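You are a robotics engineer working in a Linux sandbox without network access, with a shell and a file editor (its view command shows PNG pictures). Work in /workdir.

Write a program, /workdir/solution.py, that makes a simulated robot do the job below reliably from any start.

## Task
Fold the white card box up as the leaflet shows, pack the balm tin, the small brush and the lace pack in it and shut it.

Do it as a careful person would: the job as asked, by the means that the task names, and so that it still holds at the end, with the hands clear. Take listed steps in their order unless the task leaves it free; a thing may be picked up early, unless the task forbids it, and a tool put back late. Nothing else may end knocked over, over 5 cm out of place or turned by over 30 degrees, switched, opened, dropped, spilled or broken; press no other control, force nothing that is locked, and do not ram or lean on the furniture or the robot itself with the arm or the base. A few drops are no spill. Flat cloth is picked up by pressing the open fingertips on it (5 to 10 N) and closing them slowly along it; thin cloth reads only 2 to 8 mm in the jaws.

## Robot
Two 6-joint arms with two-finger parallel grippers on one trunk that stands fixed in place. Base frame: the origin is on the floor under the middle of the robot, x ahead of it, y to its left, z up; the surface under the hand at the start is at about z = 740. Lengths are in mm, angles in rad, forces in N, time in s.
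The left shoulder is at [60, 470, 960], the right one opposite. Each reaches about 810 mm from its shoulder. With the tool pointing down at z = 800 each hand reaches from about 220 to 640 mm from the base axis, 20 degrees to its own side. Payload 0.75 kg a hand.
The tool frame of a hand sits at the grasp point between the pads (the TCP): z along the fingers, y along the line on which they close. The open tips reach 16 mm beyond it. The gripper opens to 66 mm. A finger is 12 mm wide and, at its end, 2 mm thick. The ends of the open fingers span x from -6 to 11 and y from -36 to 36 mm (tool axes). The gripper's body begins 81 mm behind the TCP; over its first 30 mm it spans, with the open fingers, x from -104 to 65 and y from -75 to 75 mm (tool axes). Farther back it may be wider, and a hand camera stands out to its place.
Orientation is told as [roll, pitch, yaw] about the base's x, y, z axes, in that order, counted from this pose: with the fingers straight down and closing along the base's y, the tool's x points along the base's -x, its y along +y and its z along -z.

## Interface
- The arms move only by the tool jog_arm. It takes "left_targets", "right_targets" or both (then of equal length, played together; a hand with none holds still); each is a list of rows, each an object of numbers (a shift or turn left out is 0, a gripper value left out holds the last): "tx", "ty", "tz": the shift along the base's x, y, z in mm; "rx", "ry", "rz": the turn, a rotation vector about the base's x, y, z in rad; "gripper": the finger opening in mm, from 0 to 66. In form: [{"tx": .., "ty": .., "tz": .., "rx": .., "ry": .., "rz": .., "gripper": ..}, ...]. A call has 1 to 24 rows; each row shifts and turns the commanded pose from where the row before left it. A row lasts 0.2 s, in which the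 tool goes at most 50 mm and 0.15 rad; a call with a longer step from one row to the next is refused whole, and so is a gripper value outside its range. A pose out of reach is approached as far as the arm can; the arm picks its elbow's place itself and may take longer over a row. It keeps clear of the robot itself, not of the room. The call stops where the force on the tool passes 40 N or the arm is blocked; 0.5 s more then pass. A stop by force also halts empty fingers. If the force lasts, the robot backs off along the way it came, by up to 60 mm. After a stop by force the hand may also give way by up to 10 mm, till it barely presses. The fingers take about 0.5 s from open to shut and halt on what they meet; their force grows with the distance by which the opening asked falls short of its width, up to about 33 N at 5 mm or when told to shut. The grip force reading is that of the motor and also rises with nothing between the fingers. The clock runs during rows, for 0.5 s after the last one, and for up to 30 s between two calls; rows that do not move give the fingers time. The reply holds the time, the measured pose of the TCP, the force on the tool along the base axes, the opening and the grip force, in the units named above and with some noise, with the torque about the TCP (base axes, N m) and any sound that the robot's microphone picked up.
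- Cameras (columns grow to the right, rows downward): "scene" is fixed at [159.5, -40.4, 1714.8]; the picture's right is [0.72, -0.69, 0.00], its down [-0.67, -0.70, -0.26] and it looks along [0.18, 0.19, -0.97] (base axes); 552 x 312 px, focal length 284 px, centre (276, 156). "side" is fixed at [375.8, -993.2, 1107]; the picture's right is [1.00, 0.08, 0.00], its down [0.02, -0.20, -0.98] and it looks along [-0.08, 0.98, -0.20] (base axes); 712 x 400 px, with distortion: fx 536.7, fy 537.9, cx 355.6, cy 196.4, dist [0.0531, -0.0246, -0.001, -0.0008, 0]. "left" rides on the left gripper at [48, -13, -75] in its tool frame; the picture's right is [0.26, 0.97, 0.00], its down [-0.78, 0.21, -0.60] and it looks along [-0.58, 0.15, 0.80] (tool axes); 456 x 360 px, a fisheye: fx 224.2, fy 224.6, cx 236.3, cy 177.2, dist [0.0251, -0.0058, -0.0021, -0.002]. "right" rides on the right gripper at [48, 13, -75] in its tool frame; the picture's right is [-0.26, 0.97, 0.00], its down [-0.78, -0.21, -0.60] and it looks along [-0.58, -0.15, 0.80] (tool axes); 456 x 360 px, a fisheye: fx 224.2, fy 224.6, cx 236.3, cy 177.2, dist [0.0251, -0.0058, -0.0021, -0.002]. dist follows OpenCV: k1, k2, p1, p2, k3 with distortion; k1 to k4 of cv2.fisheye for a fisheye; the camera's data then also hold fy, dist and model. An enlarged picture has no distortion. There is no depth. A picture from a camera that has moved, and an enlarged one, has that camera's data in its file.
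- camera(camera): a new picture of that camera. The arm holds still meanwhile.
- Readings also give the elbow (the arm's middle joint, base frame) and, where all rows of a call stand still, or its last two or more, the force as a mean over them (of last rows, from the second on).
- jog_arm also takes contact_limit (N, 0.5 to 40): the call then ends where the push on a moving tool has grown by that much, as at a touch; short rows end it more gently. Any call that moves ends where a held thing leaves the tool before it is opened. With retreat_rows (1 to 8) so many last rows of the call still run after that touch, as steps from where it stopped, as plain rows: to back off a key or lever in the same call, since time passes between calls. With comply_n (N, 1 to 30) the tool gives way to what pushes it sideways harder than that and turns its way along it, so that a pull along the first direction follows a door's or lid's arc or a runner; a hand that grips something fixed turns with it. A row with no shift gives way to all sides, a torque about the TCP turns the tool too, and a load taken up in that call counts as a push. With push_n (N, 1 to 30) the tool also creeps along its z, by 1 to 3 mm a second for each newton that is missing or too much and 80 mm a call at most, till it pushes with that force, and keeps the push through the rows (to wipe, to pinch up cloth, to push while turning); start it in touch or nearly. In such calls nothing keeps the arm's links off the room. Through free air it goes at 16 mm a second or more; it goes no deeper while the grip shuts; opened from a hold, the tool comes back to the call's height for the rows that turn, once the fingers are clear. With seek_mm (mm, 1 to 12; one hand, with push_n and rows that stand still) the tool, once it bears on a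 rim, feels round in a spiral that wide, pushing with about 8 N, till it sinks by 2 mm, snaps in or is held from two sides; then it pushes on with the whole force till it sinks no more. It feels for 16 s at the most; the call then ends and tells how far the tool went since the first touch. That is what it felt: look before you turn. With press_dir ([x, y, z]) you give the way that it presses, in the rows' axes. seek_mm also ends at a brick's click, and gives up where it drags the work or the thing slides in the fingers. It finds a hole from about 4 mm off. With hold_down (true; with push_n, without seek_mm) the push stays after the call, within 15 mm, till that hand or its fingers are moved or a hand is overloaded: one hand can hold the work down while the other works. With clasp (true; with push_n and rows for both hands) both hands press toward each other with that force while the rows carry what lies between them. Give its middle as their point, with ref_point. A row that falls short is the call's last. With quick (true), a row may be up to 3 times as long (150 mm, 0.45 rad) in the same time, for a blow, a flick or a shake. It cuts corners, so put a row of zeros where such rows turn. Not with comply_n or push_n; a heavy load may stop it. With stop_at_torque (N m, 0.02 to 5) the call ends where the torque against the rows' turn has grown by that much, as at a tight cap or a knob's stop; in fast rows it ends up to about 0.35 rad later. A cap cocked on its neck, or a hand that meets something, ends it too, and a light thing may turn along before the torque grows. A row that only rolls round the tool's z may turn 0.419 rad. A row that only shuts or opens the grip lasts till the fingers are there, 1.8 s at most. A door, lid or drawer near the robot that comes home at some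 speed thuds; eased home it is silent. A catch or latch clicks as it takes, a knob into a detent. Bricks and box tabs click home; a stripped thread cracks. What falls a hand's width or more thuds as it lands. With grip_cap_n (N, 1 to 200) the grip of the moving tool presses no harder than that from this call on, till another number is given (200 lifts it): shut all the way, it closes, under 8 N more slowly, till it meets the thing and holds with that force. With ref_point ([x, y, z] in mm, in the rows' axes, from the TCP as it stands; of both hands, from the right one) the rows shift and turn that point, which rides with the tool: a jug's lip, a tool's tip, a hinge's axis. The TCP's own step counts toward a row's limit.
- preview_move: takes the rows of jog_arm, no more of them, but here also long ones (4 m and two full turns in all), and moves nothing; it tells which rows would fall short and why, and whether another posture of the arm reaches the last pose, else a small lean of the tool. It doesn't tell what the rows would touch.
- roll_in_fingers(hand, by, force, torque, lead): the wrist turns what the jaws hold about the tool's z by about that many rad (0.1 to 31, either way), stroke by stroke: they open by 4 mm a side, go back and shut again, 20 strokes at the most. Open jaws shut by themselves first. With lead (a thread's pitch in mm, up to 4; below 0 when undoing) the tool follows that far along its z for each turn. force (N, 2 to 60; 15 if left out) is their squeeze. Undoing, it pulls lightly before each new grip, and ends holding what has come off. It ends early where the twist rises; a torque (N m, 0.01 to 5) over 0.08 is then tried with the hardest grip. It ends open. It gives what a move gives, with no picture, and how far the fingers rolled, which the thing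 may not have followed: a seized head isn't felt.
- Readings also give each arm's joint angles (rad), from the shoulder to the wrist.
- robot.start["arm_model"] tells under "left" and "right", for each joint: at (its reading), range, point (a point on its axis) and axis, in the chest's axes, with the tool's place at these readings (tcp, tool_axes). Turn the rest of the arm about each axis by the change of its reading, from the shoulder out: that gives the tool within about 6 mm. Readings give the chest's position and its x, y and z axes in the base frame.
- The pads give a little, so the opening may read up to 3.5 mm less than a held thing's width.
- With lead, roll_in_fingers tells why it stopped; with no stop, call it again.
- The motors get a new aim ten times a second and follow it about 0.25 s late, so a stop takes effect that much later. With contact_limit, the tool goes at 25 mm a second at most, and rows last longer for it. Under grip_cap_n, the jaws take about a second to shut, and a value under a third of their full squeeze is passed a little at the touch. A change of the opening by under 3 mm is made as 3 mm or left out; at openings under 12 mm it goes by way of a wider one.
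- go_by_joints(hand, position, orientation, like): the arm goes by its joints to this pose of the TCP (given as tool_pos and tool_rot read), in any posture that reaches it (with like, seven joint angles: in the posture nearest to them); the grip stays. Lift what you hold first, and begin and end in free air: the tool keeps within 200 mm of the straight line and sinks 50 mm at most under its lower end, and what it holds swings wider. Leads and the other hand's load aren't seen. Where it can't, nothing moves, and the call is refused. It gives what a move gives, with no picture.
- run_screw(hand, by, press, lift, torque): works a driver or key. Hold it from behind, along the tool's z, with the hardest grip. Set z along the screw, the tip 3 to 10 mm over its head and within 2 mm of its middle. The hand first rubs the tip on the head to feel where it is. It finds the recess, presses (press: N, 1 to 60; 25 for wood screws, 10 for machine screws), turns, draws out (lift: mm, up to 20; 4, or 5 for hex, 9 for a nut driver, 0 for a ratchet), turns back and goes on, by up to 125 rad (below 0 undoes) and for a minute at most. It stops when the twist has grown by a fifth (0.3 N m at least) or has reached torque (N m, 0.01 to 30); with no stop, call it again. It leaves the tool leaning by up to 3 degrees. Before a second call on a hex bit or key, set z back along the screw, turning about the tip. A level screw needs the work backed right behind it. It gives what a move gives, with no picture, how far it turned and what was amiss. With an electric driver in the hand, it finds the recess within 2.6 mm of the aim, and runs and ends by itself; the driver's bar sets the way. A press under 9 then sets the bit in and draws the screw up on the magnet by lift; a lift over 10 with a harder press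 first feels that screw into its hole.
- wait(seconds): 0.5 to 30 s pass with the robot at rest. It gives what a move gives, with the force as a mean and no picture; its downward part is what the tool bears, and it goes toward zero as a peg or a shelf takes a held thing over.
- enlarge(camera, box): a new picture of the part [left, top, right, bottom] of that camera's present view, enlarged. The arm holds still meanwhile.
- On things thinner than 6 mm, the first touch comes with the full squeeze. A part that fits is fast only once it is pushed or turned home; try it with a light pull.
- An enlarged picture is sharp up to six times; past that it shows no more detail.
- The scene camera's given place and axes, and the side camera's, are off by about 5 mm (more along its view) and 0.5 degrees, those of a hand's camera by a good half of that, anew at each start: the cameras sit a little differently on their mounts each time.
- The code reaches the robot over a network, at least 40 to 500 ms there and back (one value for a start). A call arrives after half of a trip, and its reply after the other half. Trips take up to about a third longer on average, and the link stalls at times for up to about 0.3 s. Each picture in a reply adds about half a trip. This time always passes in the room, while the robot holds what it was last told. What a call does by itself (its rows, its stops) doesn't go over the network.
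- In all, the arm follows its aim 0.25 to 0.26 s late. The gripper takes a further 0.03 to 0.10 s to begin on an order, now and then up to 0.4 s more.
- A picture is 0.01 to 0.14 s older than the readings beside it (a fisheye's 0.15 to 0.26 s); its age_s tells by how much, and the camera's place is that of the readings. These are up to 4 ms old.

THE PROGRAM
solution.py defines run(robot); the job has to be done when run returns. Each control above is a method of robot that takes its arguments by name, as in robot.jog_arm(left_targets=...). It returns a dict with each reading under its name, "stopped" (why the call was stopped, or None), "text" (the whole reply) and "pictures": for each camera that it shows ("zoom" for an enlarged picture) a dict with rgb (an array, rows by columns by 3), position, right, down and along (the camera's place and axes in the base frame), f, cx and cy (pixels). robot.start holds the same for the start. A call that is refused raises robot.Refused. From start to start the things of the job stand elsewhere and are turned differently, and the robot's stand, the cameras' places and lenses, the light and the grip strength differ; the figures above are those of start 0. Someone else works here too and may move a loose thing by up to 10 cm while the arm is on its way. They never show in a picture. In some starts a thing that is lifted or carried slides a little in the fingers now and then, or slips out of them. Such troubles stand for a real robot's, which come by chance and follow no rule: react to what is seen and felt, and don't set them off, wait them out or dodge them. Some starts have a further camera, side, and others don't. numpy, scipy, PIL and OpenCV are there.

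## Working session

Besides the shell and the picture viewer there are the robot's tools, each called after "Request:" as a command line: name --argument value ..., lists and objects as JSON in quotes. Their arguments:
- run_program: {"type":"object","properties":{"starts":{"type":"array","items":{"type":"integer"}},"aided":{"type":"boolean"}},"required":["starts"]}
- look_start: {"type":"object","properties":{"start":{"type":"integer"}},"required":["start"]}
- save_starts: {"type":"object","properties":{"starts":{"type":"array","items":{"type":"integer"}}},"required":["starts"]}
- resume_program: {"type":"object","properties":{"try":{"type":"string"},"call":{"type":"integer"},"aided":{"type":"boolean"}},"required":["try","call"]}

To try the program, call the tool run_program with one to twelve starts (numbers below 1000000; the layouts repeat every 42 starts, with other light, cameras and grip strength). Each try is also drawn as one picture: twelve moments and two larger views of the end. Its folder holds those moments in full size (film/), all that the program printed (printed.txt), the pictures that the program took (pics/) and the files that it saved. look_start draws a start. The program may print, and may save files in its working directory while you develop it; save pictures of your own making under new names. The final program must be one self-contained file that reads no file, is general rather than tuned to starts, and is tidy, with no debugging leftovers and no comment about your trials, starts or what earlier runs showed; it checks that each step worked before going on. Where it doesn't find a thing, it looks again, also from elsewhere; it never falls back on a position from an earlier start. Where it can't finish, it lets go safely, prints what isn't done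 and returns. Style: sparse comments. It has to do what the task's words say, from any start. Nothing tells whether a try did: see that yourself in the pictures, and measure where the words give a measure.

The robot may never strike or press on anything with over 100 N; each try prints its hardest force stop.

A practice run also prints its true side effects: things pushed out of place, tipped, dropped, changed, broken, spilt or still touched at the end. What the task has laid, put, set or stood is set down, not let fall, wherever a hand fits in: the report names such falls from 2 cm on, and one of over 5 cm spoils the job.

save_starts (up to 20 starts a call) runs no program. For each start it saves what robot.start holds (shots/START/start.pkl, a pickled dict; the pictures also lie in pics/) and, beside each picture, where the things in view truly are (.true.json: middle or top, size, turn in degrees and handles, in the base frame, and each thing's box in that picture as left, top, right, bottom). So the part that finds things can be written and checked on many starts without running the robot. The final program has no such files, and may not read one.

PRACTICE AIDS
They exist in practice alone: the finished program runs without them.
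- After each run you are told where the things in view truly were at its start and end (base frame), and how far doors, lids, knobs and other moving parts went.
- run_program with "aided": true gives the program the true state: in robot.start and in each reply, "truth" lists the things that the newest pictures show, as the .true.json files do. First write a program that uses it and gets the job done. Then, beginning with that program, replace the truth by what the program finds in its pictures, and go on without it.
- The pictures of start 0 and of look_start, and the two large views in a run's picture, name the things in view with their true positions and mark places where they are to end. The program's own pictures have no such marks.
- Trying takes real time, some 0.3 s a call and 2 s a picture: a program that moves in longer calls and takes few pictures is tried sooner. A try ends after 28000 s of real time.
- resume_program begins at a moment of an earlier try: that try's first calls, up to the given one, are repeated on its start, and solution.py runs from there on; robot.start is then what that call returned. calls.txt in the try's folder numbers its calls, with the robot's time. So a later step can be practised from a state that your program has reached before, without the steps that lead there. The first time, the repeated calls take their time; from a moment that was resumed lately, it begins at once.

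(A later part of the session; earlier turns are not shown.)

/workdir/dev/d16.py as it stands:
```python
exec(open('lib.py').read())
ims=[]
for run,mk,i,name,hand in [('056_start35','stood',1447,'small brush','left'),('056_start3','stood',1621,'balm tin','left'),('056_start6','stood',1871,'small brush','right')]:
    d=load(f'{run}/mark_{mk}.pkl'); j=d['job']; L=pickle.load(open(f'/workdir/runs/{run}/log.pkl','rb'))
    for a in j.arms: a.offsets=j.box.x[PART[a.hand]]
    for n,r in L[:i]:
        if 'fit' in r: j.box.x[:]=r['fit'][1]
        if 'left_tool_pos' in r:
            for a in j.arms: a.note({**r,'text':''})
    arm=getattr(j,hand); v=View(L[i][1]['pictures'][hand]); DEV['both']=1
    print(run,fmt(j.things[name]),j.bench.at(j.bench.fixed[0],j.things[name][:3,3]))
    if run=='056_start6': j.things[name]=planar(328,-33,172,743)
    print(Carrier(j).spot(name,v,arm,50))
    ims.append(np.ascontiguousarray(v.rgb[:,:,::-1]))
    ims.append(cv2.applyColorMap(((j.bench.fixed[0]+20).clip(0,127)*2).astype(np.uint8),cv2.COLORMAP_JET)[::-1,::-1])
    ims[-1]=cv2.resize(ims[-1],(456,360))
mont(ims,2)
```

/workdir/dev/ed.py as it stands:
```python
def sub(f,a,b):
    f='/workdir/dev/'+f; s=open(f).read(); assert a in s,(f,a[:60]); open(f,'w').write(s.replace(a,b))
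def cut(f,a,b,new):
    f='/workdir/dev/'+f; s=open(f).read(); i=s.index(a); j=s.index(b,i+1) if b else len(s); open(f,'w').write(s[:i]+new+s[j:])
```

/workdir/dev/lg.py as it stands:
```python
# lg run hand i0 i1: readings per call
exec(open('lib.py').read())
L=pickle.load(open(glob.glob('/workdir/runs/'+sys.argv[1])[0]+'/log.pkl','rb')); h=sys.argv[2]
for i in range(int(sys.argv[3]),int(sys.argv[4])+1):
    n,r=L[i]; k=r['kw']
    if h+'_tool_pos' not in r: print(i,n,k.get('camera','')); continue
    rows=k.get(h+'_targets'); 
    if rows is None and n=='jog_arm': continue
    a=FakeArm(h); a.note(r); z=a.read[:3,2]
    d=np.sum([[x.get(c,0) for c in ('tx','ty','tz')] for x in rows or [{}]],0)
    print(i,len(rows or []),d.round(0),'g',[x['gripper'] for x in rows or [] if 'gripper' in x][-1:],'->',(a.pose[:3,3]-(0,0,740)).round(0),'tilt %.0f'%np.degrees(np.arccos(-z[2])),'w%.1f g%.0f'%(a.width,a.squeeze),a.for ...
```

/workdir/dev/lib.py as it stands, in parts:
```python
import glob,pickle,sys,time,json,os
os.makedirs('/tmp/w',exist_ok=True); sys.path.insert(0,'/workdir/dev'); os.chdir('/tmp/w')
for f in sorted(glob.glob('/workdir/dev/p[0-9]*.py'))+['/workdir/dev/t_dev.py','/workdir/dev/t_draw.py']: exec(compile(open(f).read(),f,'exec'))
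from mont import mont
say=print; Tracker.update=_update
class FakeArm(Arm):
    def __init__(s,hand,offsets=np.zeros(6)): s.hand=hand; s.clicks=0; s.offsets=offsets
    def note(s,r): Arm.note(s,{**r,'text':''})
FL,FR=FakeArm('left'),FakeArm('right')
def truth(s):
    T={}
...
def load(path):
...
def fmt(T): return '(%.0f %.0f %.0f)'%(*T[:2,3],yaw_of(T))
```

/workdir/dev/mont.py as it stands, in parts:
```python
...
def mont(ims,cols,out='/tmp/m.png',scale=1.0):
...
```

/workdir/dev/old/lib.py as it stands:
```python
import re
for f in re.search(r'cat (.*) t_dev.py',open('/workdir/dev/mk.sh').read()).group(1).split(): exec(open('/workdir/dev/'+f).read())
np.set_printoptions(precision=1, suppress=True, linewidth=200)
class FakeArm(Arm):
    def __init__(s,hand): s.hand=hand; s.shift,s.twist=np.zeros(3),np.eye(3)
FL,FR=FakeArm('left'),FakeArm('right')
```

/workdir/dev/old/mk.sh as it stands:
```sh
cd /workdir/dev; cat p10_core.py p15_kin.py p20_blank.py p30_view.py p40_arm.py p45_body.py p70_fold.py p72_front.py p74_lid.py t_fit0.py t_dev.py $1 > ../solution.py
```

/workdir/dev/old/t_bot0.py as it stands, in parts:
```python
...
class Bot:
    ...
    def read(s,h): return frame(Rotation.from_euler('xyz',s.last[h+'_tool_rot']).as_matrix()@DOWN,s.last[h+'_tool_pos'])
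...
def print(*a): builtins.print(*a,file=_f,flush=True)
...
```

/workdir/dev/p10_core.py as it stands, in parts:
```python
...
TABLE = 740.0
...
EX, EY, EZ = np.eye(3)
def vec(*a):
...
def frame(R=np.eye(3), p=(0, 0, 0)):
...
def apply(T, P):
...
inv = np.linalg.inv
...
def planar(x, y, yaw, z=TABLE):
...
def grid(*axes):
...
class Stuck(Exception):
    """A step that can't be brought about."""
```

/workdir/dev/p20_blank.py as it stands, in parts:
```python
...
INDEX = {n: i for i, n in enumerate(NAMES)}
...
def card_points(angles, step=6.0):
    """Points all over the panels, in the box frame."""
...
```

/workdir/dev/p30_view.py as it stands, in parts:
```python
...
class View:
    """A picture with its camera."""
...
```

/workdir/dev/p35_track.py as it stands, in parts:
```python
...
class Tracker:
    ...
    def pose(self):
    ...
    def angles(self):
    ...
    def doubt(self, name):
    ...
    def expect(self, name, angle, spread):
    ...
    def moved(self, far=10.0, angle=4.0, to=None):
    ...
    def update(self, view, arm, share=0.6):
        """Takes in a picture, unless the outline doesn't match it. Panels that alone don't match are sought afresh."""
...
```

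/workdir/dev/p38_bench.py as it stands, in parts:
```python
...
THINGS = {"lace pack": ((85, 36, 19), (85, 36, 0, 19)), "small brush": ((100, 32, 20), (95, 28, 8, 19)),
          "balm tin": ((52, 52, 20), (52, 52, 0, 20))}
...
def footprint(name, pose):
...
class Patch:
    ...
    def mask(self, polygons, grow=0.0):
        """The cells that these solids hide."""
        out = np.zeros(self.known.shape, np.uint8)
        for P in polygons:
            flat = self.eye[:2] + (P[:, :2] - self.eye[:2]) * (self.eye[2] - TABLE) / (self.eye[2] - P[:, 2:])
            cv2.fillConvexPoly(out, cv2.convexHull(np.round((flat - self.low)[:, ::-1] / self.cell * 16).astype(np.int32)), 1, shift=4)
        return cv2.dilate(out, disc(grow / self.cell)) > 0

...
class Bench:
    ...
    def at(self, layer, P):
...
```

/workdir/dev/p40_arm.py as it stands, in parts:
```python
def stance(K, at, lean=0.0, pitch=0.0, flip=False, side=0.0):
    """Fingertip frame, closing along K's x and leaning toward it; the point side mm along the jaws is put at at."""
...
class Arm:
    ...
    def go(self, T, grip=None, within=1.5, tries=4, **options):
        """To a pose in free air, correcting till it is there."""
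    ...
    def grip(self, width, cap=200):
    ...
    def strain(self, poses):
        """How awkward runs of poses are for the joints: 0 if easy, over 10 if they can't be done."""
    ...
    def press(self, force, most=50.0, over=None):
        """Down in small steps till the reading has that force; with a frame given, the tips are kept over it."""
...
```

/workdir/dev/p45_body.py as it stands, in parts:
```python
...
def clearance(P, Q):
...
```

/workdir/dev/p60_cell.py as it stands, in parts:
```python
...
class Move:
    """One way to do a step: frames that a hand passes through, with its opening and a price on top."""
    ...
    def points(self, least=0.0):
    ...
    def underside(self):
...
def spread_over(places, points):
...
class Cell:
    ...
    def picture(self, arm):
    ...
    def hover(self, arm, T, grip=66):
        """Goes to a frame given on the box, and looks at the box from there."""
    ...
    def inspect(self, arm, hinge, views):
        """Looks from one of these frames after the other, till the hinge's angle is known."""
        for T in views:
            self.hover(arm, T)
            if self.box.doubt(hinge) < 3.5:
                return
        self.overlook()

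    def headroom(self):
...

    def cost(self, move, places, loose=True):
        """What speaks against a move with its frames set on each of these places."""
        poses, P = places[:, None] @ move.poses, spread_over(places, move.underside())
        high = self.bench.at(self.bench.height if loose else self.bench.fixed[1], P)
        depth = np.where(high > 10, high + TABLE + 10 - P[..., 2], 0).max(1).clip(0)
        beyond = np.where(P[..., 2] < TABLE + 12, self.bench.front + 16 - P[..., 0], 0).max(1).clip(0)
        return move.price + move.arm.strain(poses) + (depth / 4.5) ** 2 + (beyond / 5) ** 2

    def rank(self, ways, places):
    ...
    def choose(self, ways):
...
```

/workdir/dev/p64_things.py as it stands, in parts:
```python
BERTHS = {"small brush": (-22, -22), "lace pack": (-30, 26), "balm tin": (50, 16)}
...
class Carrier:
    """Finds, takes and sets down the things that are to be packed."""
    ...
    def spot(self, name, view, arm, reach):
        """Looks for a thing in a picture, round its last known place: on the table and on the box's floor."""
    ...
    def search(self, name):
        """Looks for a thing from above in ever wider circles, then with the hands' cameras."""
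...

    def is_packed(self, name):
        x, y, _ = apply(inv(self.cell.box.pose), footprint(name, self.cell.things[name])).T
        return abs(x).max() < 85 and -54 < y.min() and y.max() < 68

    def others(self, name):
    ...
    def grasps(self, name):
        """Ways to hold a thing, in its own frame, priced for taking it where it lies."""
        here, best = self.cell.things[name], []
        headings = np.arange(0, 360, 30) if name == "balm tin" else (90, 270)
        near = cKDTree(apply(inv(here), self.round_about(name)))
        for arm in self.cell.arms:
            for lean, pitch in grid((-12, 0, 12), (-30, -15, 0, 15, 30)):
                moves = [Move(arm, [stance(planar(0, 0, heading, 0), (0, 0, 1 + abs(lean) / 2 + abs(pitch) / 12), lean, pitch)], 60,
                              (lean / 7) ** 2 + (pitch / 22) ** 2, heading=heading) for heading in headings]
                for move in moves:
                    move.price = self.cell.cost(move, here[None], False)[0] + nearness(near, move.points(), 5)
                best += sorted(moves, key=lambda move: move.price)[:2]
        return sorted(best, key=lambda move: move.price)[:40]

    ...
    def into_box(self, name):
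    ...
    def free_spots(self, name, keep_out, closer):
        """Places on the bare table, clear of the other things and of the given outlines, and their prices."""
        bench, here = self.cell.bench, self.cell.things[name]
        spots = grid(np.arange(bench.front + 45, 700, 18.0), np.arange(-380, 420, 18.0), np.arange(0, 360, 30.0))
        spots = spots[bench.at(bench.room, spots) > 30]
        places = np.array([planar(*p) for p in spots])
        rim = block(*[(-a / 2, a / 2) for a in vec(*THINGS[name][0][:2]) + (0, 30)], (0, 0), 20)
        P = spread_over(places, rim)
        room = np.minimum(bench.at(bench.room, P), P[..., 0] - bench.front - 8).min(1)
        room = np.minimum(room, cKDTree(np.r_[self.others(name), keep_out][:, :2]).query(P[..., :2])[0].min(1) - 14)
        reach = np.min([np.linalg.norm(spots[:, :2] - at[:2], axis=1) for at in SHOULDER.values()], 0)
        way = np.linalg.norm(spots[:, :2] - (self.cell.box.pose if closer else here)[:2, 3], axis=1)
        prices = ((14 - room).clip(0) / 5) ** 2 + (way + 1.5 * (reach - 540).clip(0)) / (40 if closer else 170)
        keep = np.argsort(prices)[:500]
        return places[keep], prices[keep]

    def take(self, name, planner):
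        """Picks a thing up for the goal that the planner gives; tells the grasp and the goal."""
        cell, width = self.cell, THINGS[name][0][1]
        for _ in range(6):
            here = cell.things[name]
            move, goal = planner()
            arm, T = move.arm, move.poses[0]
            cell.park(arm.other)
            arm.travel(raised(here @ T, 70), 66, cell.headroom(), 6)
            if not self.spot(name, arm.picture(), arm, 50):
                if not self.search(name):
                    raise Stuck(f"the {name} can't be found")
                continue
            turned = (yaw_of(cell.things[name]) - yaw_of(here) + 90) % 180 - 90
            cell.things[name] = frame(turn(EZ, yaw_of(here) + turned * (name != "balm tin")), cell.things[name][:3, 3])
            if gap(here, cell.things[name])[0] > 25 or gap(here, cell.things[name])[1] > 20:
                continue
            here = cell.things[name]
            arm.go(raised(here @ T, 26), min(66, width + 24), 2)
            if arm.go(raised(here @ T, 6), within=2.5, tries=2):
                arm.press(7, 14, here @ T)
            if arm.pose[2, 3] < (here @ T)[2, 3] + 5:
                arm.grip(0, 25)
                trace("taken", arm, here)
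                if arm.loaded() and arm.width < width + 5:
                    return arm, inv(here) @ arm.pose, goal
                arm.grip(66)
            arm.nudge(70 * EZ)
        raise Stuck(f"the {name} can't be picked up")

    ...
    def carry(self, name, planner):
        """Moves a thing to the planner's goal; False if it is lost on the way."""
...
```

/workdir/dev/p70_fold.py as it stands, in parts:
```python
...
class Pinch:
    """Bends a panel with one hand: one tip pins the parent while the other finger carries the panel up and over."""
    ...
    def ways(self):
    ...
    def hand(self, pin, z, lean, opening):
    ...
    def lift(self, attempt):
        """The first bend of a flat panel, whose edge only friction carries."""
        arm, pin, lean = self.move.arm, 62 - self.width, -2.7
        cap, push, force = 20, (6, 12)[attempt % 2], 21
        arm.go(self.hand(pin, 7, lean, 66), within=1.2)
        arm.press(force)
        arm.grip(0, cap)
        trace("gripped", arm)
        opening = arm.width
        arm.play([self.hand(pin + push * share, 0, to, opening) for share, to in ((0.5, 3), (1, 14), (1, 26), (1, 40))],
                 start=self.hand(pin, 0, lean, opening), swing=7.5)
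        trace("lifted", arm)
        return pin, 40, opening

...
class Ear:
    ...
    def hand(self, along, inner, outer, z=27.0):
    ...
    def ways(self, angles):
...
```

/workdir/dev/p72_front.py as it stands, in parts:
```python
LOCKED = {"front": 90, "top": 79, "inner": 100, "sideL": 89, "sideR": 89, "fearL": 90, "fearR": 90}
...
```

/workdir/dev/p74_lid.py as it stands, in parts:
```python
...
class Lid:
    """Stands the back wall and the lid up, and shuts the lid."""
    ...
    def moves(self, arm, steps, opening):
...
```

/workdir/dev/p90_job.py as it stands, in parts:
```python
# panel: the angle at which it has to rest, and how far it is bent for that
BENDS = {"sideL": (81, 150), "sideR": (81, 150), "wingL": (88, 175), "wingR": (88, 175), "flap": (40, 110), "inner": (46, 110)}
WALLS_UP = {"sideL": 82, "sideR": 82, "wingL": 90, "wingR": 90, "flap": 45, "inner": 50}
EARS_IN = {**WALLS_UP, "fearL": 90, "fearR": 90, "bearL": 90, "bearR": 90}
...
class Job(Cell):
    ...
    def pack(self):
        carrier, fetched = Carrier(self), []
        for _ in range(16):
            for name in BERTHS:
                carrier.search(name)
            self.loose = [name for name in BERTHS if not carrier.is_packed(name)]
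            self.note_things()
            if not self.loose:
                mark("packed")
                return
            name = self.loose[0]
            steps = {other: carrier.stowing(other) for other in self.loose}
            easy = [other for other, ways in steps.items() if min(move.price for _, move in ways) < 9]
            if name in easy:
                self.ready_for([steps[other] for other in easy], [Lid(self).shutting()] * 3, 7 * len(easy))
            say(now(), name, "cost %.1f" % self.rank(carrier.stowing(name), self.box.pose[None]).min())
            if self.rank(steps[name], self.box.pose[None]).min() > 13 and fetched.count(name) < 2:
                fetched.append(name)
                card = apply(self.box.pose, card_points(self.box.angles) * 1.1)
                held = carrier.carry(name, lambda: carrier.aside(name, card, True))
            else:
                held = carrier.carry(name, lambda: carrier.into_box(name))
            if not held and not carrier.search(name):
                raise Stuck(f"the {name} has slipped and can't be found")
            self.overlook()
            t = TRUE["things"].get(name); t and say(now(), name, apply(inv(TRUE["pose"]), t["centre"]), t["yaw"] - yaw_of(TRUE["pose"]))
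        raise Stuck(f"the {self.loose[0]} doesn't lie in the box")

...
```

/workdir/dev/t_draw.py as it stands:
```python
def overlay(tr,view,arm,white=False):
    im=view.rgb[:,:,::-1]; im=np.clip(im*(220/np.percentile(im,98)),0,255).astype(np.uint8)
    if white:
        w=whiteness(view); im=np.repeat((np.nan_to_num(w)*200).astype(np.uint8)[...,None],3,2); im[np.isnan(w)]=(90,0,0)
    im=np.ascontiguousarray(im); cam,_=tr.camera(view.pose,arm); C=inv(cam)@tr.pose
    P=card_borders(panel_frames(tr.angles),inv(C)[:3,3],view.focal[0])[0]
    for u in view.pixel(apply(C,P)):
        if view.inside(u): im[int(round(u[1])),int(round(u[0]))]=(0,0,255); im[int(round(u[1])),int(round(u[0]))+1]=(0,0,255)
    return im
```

```bash
cd /workdir/dev; python3 tips.py 056_start20 left 1893 1926 | cut -c1-100; python3 ov.py 056_start20 3 0.9 1867 1881 1895 1899 1911 1926
```

```text
1895 look (357 15 -11) true (339 15 -11)
1898 look (347 20 -11) true (339 15 -11)
1912 11 -7 166 260.4 | -9 202 219.0 w55 g0 F-7 2 -1 
1913  3 5 158 181.6 | 6 193 139.2 w55 g0 F2 1 2 
1914  1 1 158 177.4 | 2 194 135.0 w55 g0 F2 -1 3 
1915  2 -3 123 147.4 | -3 159 105.3 w55 g0 F-0 1 2 
1916  1 -2 123 147.4 | -2 158 105.2 w55 g0 F-3 1 3 
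1917  7 -1 58 131.6 | -1 94 90.2 w55 g0 F-6 3 2 
1918  3 12 39 123.1 | 12 77 82.4 w56 g3 F-13 16 20 
1919  4 15 37 123.3 | 16 74 82.8 w55 g1 F3 -1 1 and): the force on the too
1920  5 18 38 116.8 | 19 77 75.4 w57 g8 F-5 9 29 
1921  5 18 38 116.6 | 19 76 76.4 w55 g0 F1 0 0 and): the force on the too
1922  6 19 40 101.9 | 18 81 61.2 w58 g0 F4 -2 -4 and): the force on the too
1923  1 6 32 91.8 | 7 77 50.7 w61 g0 F-0 3 6 
1924  1 -0 33 71.5 | -1 80 31.7 w61 g0 F-3 3 3 Traceback (most recent call last):
  File "/workdir/dev/ov.py", line 5, in <module>
    r=L[int(i)][1]; v=View(list(r['pictures'].values())[0])
                           ~~~~~~~~~~~~~~~~~~~~~~~~~~~~^^^
IndexError: list index out of range
```

```bash
cd /workdir/dev; python3 ov.py 056_start20 3 0.9 1867 1881 1895 1898 1911 1926
```

```text
(no output)
```

View /tmp/m.png

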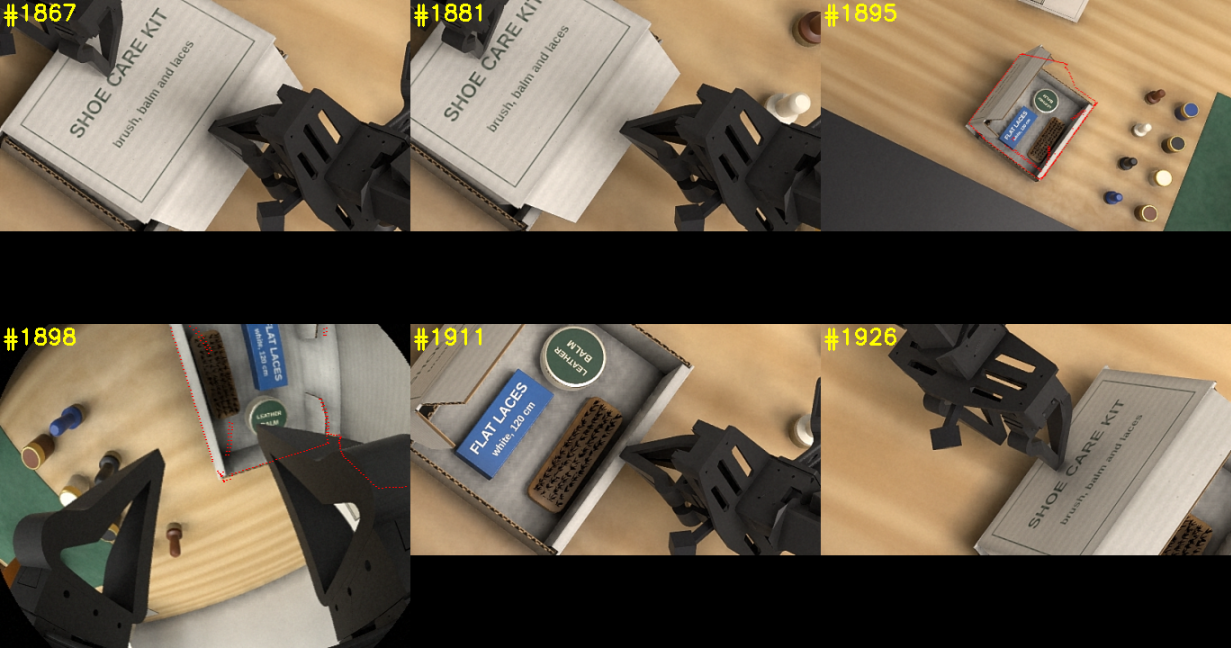

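```bash
cd /workdir/dev; mkdir -p old/v056; cp p[0-9]*.py old/v056/; python3 - <<'E'
exec(open('/workdir/dev/ed.py').read())
sub('p38_bench.py','(self.eye[2] - TABLE) / (self.eye[2] - P[:, 2:])','(self.eye[2] - TABLE) / (self.eye[2] - P[:, 2:]).clip(5)')
# first lift
sub('p70_fold.py','''        arm, pin, lean = self.move.arm, 62 - self.width, -2.7
        cap, push, force = 20, (6, 12)[attempt % 2], 21
        arm.go(self.hand(pin, 7, lean, 66), within=1.2)
        arm.press(force)
        arm.grip(0, cap)
''','''        arm, pin, lean, push = self.move.arm, 62 - self.width, -2.7, (6, 12)[attempt % 2]
        arm.go(self.hand(pin, 7, lean, 66), within=1.2)
        for force in (21, 18, 15):
            arm.press(force)
            if arm.grip(self.width - (12 if self.name == "inner" else 7.5), 20):
                break
''')
# obstacles apart from strain
sub('p60_cell.py','''    def cost(self, move, places, loose=True):
        """What speaks against a move with its frames set on each of these places."""
        poses, P = places[:, None] @ move.poses, spread_over(places, move.underside())
        high = self.bench.at(self.bench.height if loose else self.bench.fixed[1], P)
        depth = np.where(high > 10, high + TABLE + 10 - P[..., 2], 0).max(1).clip(0)
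        beyond = np.where(P[..., 2] < TABLE + 12, self.bench.front + 16 - P[..., 0], 0).max(1).clip(0)
        return move.price + move.arm.strain(poses) + (depth / 4.5) ** 2 + (beyond / 5) ** 2
''','''    def bump(self, move, places, loose=True):
        """How near a move, with its frames set on each of these places, comes to obstacles and to the table's edge."""
        P = spread_over(places, move.underside())
        high = self.bench.at(self.bench.height if loose else self.bench.fixed[1], P)
        depth = np.where(high > 10, high + TABLE + 10 - P[..., 2], 0).max(1).clip(0)
        beyond = np.where(P[..., 2] < TABLE + 12, self.bench.front + 16 - P[..., 0], 0).max(1).clip(0)
        return (depth / 4.5) ** 2 + (beyond / 5) ** 2

    def cost(self, move, places, loose=True):
        return move.price + move.arm.strain(places[:, None] @ move.poses) + self.bump(move, places, loose)
''')
sub('p60_cell.py','''        for T in views:
            self.hover(arm, T)
            if self.box.doubt(hinge) < 3.5:
                return
''','''        for T in views:
            if self.bump(Move(arm, [T], 66), self.box.pose[None])[0] < 20:
                self.hover(arm, T)
                if self.box.doubt(hinge) < 3.5:
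                    return
''')
E
cat > d19.py <<'E'
exec(open('lib.py').read())
import re
for run in sorted(glob.glob('/workdir/runs/056_*')):
    run=run.split('/')[-1]; out=[]
    for name in BENDS:
        try: j=load(f'{run}/mark_{name}.pkl')['job']
        except IndexError:
            j=load(f'{run}/mark_sideR.pkl')['job']; j.box.moved(1,1,planar(379,333,-37))
            if name!='wingL': continue
        p=Pinch(j,name); p.move,=j.choose(p.ways())
        out.append(name+' '+'/'.join('%.0f'%j.bump(Move(j.left,[stance(p.crease,(x,0,100),flip=p.move.flip)@frame(p=60*EX)],66),j.box.pose[None])[0] for x in (55,-60)))
    print(run,'end %.0f'%j.bench.end,*out)
E
python3 d19.py; python3 lg.py 056_start6 left 38 133 | grep -E "g \[0.0\]|g \[[34]" | cut -c1-110;  python3 lg.py 056_start6 right 38 133 | grep -E "g \[0.0\]|g \[[34]"| cut -c1-110
```

```text
056_start0 end 634 sideL 0/0 sideR 0/0 wingL 0/0 wingR 0/0 flap 0/0 inner 0/0
056_start1 end 742 sideL 0/0 sideR 0/0 wingL 0/0 wingR 0/0 flap 0/0 inner 0/0
056_start16 end 688 sideL 0/0 sideR 0/0 wingL 0/0 wingR 0/0 flap 0/0 inner 0/0
056_start20 end 738 sideL 0/0 sideR 0/0 wingL 0/0 wingR 0/0 flap 0/0 inner 0/0
056_start28 end 637 sideL 0/0 sideR 0/0 wingL 0/0 wingR 0/0 flap 0/0 inner 0/0
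056_start3 end 784 sideL 0/0 sideR 0/0 wingL 0/0 wingR 0/0 flap 0/0 inner 0/0
056_start35 end 685 sideL 0/0 sideR 0/0 wingL 0/0 wingR 0/0 flap 0/0 inner 0/0
056_start5 end 736 sideL 0/0 sideR 0/0 wingL 0/0 wingR 0/0 flap 0/0 inner 0/0
056_start6 end 733 sideL 0/0 sideR 0/0 wingL 0/26497 wingR 0/0 flap 0/0 inner 0/0
056_start7 end 634 sideL 0/0 sideR 0/0 wingL 0/32280
056_start8 end 691 sideL 0/0 sideR 0/0 wingL 0/0 wingR 0/0 flap 0/0 inner 0/0
056_start9 end 646 sideL 0/0 sideR 0/0 wingL 0/0 wingR 0/10591 flap 0/0 inner 0/0
96 1 [0 0 0] g [0.0] -> [554.  60.  11.] tilt 34 w29.4 g23 [-1.  0.  5.] 
128 1 [0 0 0] g [37.0] -> [669. 121.   8.] tilt 34 w37.0 g0 [ 0. -0.  2.] 
54 1 [0 0 0] g [0.0] -> [428.  -1.   6.] tilt 31 w49.8 g23 [-3. -4.  4.] 
```

```bash
cd /workdir/dev; python3 - <<'E'
exec(open('/workdir/dev/ed.py').read())
f='p64_things.py'
sub(f,'''    def is_packed(self, name):
        x, y, _ = apply(inv(self.cell.box.pose), footprint(name, self.cell.things[name])).T
        return abs(x).max() < 85 and -54 < y.min() and y.max() < 68
''','''    def is_packed(self, name, slack=0.0):
        """Whether a thing lies in the box and leaves room for the lid's wings and flap."""
        x, y, _ = apply(inv(self.cell.box.pose), footprint(name, self.cell.things[name])).T
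        return max(abs(x).max() - 85, -56 - y.min(), y.max() - 69) < slack
''')
sub(f,'''            for lean, pitch in grid((-12, 0, 12), (-30, -15, 0, 15, 30)):''','''            for lean, pitch in grid(vec(-1, 0, 1) * (5 if name == "small brush" else 12), (-30, -15, 0, 15, 30)):''')
sub(f,'(way + 1.5 * (reach - 540).clip(0))','(way + 2.5 * (reach - 540).clip(0))')
sub(f,'''        cell, width = self.cell, THINGS[name][0][1]
        for _ in range(6):''','''        cell, width, sought = self.cell, THINGS[name][0][1], False
        for _ in range(8):''')
sub(f,'''            if not self.spot(name, arm.picture(), arm, 50):
                if not self.search(name):
                    raise Stuck(f"the {name} can't be found")
                continue
''','''            sought = not self.spot(name, arm.picture(), arm, 50) and not sought
            if sought:
                if not self.search(name):
                    raise Stuck(f"the {name} can't be found")
                continue
''')
f='p90_job.py'
sub(f,'"flap": (40, 110)','"flap": (48, 120)')
sub(f,'"flap": 45, "inner": 50}','"flap": 55, "inner": 52}')
sub(f,'''        carrier, fetched = Carrier(self), []
        for _ in range(16):
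            for name in BERTHS:
                carrier.search(name)
            self.loose = [name for name in BERTHS if not carrier.is_packed(name)]''','''        carrier, fetched, stowed = Carrier(self), [], []
        for _ in range(16):
            for name in BERTHS:
                carrier.search(name)
            self.loose = [name for name in BERTHS if not carrier.is_packed(name, 6 * (stowed.count(name) > 1))]''')
sub(f,'''            else:
                held = carrier.carry(name, lambda: carrier.into_box(name))''','''            else:
                stowed.append(name)
                held = carrier.carry(name, lambda: carrier.into_box(name))''')
E
cat > d20.py <<'E'
exec(open('lib.py').read())
j=load('056_start20/mark_front.pkl')['job']
lid=Lid(j); m=lid.moves(j.right,(((139,0,51),46,-15),),15)
for mv in m[:2]:
  for L in (50,54,58,62,64):
    print(mv.flip,L,[round(clearance(card_points({**EARS_IN,**LOCKED,'back':89,'lid':L,'flap':f},2)[lambda P:0] if 0 else (lambda P:P[P[:,2]>56])(card_points({**EARS_IN,**LOCKED,'back':89,'lid':L,'flap':f},2)),mv.points())) for f in (35,45,55,65,75,85)])
print(apply(m[0].poses[0],[(0,7.5,0),(0,-7.5,0)]))
E
python3 d20.py; python3 d16.py
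```

```text
0 50 [34, 33, 31, 29, 30, 32]
0 54 [27, 24, 21, 21, 22, 24]
0 58 [17, 14, 13, 14, 15, 18]
0 62 [8, 6, 6, 7, 9, 11]
0 64 [5, 4, 2, 3, 5, 9]
1 50 [34, 33, 31, 29, 30, 32]
1 54 [27, 24, 21, 21, 22, 24]
1 58 [17, 14, 13, 14, 15, 18]
1 62 [8, 6, 6, 7, 9, 11]
1 64 [5, 4, 2, 3, 5, 9]
[[  0.  -77.9  40.2]
 [  0.  -67.5  51. ]]
056_start35 (583 76 -2) 99.0
small brush 0 (582 74 -4) 0.83
True
056_start3 (575 107 -8) 66.0
balm tin 0 (572 109 -8) 0.74
True
056_start6 (679 127 152) 86.36279
small brush 0 (288 -49 46) 0.25
small brush 3.0 (328 -25 166) 0.35
#-1 spot small r q0.35 328 -25 166 
False
```

```bash
cd /workdir/dev; cat > d21.py <<'E'
exec(open('lib.py').read())
import re
TUCKED={"back":(87,2),"lid":(84,5),"flap":(92,3)}; MISSED={"back":(87,2),"lid":(79,6),"flap":(45,15)}
ims=[]
for run in ['056_start1','056_start0','056_start16','056_start9','056_start28','055_start21','056_start20','055_start3']:
    txt=open(f'/workdir/runs/{run}/out.txt').read(); i=int(re.findall(r'#(\d+) left \[',txt)[0])
    L=pickle.load(open(f'/workdir/runs/{run}/log.pkl','rb')); j=load(f'{run}/mark_packed.pkl')['job']; tr=j.box
    for n,r in L[:i]:
        if 'fit' in r: tr.x[:]=r['fit'][1]
    v=View(L[i][1]['pictures']['zoom']); tr.moved(8,3); x0,c0=tr.x.copy(),tr.cov.copy(); out=[]
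    for g in (TUCKED,MISSED):
        tr.x[:]=x0; tr.cov=c0.copy()
        for n,(a,s) in g.items(): tr.expect(n,a,s)
        ok=tr.update(v,None); out.append('%s %d/%d flap %d/%d (%.0f %.0f %.0f) %s'%(ok,tr.matched.sum(),tr.visible.sum(),tr.matched[INDEX['flap']],tr.visible[INDEX['flap']],*[tr.angles[n] for n in g],fmt(tr.pose)))
        im=overlay(tr,v,None); ims.append(cv2.resize(im,(456,258),interpolation=cv2.INTER_AREA))
    T=L[i][1]['true']; print(run,'true',[round(T['ang'][n]) for n in TUCKED],fmt(T['pose']),*out,sep=' | ')
mont([ims[k] for k in (0,1,2,3,12,13,14,15)],4,scale=0.8)
E
python3 d21.py
```

```text
056_start1 | true | [87, 85, 92] | (352 29 3) | True 111/168 flap 0/0 (88 84 92) (353 32 3) | True 142/210 flap 34/35 (88 87 71) (355 33 3)
056_start0 | true | [90, 76, 97] | (355 21 -10) | True 166/241 flap 0/0 (87 81 92) (355 21 -10) | True 220/279 flap 36/38 (90 78 82) (355 21 -10)
056_start16 | true | [87, 88, 90] | (331 -59 0) | True 111/130 flap 0/0 (87 84 92) (328 -60 -1) | True 141/190 flap 35/42 (84 65 56) (328 -59 -1)
056_start9 | true | [87, 86, 92] | (342 33 -10) | True 74/85 flap 0/0 (88 88 92) (346 39 -10) | True 72/91 flap 18/20 (87 74 57) (346 39 -10)
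056_start28 | true | [87, 86, 92] | (364 15 7) | True 90/125 flap 0/0 (87 87 92) (367 19 8) | False 42/130 flap 0/52 (87 79 45) (364 18 9)
055_start21 | true | [86, 80, 93] | (357 8 -6) | True 88/143 flap 0/0 (87 84 92) (357 15 -6) | True 125/177 flap 37/37 (87 84 70) (357 15 -6)
056_start20 | true | [86, 79, 25] | (343 18 -11) | True 98/138 flap 0/0 (87 83 92) (356 41 -11) | True 75/109 flap 44/46 (87 80 26) (352 25 -11)
055_start3 | true | [89, 73, 93] | (307 4 -1) | True 40/72 flap 0/0 (88 83 92) (305 5 -1) | True 62/81 flap 27/28 (87 79 70) (305 5 -2)
```

```bash
cd /workdir/dev; ls; wc -l p*.py t_dev.py; cat p74_lid.py
```

```text
d1.py
d10.py
d11.py
d12.py
d13.py
d14.py
d15.py
d16.py
d17.py
d18.py
d19.py
d2.py
d20.py
d21.py
d3.py
d4.py
d5.py
d6.py
d7.py
d8.py
d9.py
d_lay.py
e1.py
e2.py
e3.py
ed.py
last.sh
lg.py
lib.py
mk.sh
mont.py
o.sh
old
ov.py
p10_core.py
p15_kin.py
p20_blank.py
p30_view.py
p35_track.py
p38_bench.py
p40_arm.py
p45_body.py
p60_cell.py
p64_things.py
p70_fold.py
p72_front.py
p74_lid.py
p90_job.py
pl.py
show.py
t_dev.py
t_draw.py
tips.py
    85 p10_core.py
    44 p15_kin.py
   147 p20_blank.py
    96 p30_view.py
   208 p35_track.py
   122 p38_bench.py
   147 p40_arm.py
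    23 p45_body.py
   289 p60_cell.py
   191 p64_things.py
   198 p70_fold.py
   146 p72_front.py
   182 p74_lid.py
   146 p90_job.py
    11 pl.py
    87 t_dev.py
  2122 total
AJAR = {"back": 27, "lid": 7, "flap": 44}
SHUT = {"back": (88, 1), "lid": (92, 3), "flap": (87, 2)}
SPRUNG_OPEN = {"back": (56, 10), "lid": (50, 12), "flap": (60, 10)}
PUSHER = 55


def on_lid(back, lid, along):
    """A point on the lid's outer face, in the back crease's frame."""
    return on_panel(49.1, back) + on_panel(along, back + lid) + on_panel(HALF, back + lid - 90)


def on_flap(back, lid, flap, along, out=HALF):
    return (on_panel(49.1, back) + on_panel(133, back + lid) + on_panel(along, back + lid + flap)
            + on_panel(out, back + lid + flap - 90))


class Lid:
    """Stands the back wall and the lid up, and shuts the lid."""
    CREASE = planar(0, 71.5, -90, 0)

    def __init__(self, cell):
        self.cell = cell

    def local(self, move, at, lean, opening=0.0):
        """At is the fingertip nearer to the box's front; lean is toward the front."""
        return stance(self.CREASE, at, lean, move.pitch, move.flip, opening / 2)

    def hand(self, move, *step):
        return self.cell.box.pose @ self.local(move, *step)

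    def moves(self, arm, steps, opening):
        moves = [Move(arm, [], opening, (pitch / 14) ** 2, pitch=pitch, flip=flip) for pitch, flip in grid((0, -14, 14), (0, 1))]
        for move in moves:
            move.poses = np.array([self.local(move, *step) for step in steps])
        return moves

    def standing(self, angles):
        lifts = self.moves(self.cell.left, ((on_flap(0, 0, 60, 18), -30), (on_flap(45, 0, 45, 18), 0), (on_flap(85, 0, 22, 18), 17)), 20)
        return together(lifts, pins(self.cell.right, (0, 25), (15, 0, -15), {**angles, "back": 85, "flap": 22}))

    def shutting(self):
        pushes = ((on_lid(28, 13, 116), -50, PUSHER), (on_lid(87, 26, 56), -48, PUSHER), (on_lid(90, 90, 45), -28, PUSHER))
        tucks = (((139, 0, 50), 46), ((185, 0, 62), 46), ((125, 0, 80), 46), ((115, 0, 52), 30))
        return together(self.moves(self.cell.left, pushes, PUSHER), self.moves(self.cell.right, tucks, 0))

    def stand(self, rounds=4):
        box = self.cell.box
        for _ in range(rounds):
            self.cell.ready_for([self.standing(box.angles)], [self.shutting()], 2)
            self.draw_up()
            self.cell.overlook()
            say(now(), "stood", *("%.0f" % box.angles[n] for n in AJAR), changes())
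            if on_lid(box.angles["back"], box.angles["lid"], 133)[2] > 50:
                return
        raise Stuck("the lid doesn't come up")

    def draw_up(self):
        """Takes the flap between the pads, and with it draws the lid and the back wall up."""
        cell, box = self.cell, self.cell.box
        move, pin = cell.choose(self.standing(box.angles))
        arm = move.arm
        cell.park(arm)
        cell.pin(pin)
        cell.hover(arm, self.local(move, (-205, 0, 110), -10), 44)
        cell.holding(pin)
        first, lid, flap = (box.angles[name] for name in ("back", "lid", "flap"))
        slope = np.clip(first + lid + flap, 60, 105)

        def holding(back, along=18.0):
            upright = np.interp(back, (first, 85), (slope, 107))
            return self.hand(move, on_flap(back, lid, upright - back - lid, along, 0), upright - 90)
        aside = frame(p=box.pose[:3, 1] * (slope - first - lid - flap) / 3)
        arm.go(aside @ holding(first, 65), 44, 4)
        arm.go(aside @ holding(first, 20), within=2.5, tries=3)
        arm.play([holding(first)] * 2, [20, 6])
        arm.grip(0, 30)
        trace("under", arm)
        for angles in np.array_split(np.linspace(first, 85, 19)[1:], 6):
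            arm.play([holding(angle) for angle in angles])
            trace("lifted", arm)
        held = arm.width > 0.8
        arm.play([holding(angle) for angle in np.linspace(80, 48, 7)])
        arm.play([holding(48)] * 2 + [holding(48, 70)], [40] * 3)
        box.moved(5, 2)
        for name, spread in (("back", 3), ("lid", 8), ("flap", 8)):
            box.expect(name, AJAR[name], spread if held else 15)
        cell.unpin(pin)

    def raise_lid(self, push, pin):
        """Pushes the lid up and over while the other hand holds the front wall down."""
        cell, box = self.cell, self.cell.box
        cell.park(push.arm)
        cell.hover(pin.arm, self.local(pin, (150, 0, 130), 10), 50)
        back, lid = box.angles["back"], box.angles["lid"]
        ridge, out, start = self.hand(pin, (139, 0, 51), 46), box.pose[:3, 1], self.pushing(push, back, lid, 116)
        pin.arm.go(raised(ridge, 30), 0, 4, 2)
        pin.arm.go(raised(ridge, 10), within=1.5)
        pin.arm.press(16, 22, ridge)
        trace("pinned", pin.arm)
        push.arm.travel(frame(p=60 * out + 30 * EZ) @ start, PUSHER, cell.headroom() + 20)
        push.arm.go(frame(p=22 * out) @ start, within=3)
        path = [(back, lid, 116), (62, 16, 100), (78, 20, 76), (87, 26, 56), (89, 38, 45), (89, 52, 45), (89, 64, 45)]
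        path = np.maximum(path, (back, lid, 0))
        for a, b in zip(path, path[1:]):
            push.arm.play([self.pushing(push, *step) for step in np.linspace(a, b, 4)[1:]], step=14)
            trace("pushed", push.arm)
        push.arm.go(self.pushing(push, *path[-1]), within=2, tries=2)
        trace("pushed", push.arm)
        pin.arm.play([frame(p=-by * out + up * EZ) @ ridge for by, up in ((4, 8), (45, 14), (45, 85))])
        trace("unpinned", push.arm)

    def pushing(self, move, back, lid, along=45):
        return self.hand(move, on_lid(back, lid, along), np.interp(back + lid, (110, 150, 180), (-50, -42, -28)), PUSHER)

    def shut(self):
        cell, box = self.cell, self.cell.box
        push, tuck = cell.choose(self.shutting())
        self.raise_lid(push, tuck)

        def tucking(lid, angle):
            return self.hand(tuck, on_flap(89, lid, angle, 25), 46)
        tuck.arm.go(tucking(64, 12), within=3)
        tuck.arm.play([tucking(64, angle) for angle in (35, 55, 75, 95, 112)], step=5)
        tuck.arm.go(tucking(64, 112), within=2, tries=2)
        trace("tucked", tuck.arm)
        for lid in (69, 74, 78):
            tuck.arm.play([tucking(min(lid, 77), 108)], step=5)
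            push.arm.go(self.pushing(push, 89, lid), tries=2)
            trace("entered", tuck.arm)
        tuck.arm.play([self.hand(tuck, (131, 0, 57), 46)])
        push.arm.go(self.pushing(push, 89, 84), tries=2)
        tuck.arm.play([raised(tuck.arm.pose @ frame(p=-back * EZ), up) for back, up in ((8, 3), (30, 8), (35, 35))], step=10)
        trace("left", tuck.arm)
        if push.arm.force[2] < 16:
            self.seat(tuck)
        push.arm.play([push.arm.pose @ frame(p=-by * EZ) for by in (10, 70)], step=14)
        tuck.arm.nudge(60 * EZ)
        trace("off", tuck.arm)

    def seat(self, move):
        top = self.hand(move, (115, 0, 50), 30)
        move.arm.play([raised(top, 45)], [0])
        for up in (32, 20, 10, 3, 0, 0):
            if move.arm.force[2] < 11:
                move.arm.play([raised(top, up)], step=6)
        trace("seated", move.arm)

    def angle_seen(self):
        """How far the lid is down, as seen from above and from the side."""
        cell, box = self.cell, self.cell.box
        cell.park(*cell.arms)
        box.moved(18, 6)
        if not box.decide(cell.scene(box.pose[:3, 3], 480), SPRUNG_OPEN, SHUT):
            cell.overlook()
        if box.angles["back"] + box.angles["lid"] > 155:
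            views = [Move(arm, [stance(planar(0, -10, heading, 0), (0, 75, 115), lean)], 66, abs(lean) / 20)
                     for arm in cell.arms for heading, lean in grid((90, -90), (-20, 0, 20))]
            view, = cell.choose(alone(views))
            box.expect("lid", 86, 9)
            if not cell.hover(view.arm, view.poses[0]):
                return 70
        return box.angles["back"] + box.angles["lid"] - 90

    def close(self, rounds=4):
        cell, down = self.cell, 0
        for _ in range(rounds):
            cell.ready_for([self.shutting()], enough=3)
            if down < 65:
                self.shut()
            else:
                _, move = cell.choose(self.shutting())
                cell.park(move.arm.other)
                move.arm.travel(self.hand(move, (115, 0, 125), 30), 0, cell.headroom())
                self.seat(move)
                move.arm.nudge(60 * EZ)
            down = self.angle_seen()
            say(now(), "lid seen %.0f ?%.1f" % (down, cell.box.doubt("lid")), changes())
            if down > 83:
                return
        raise Stuck("the lid doesn't stay shut")
```

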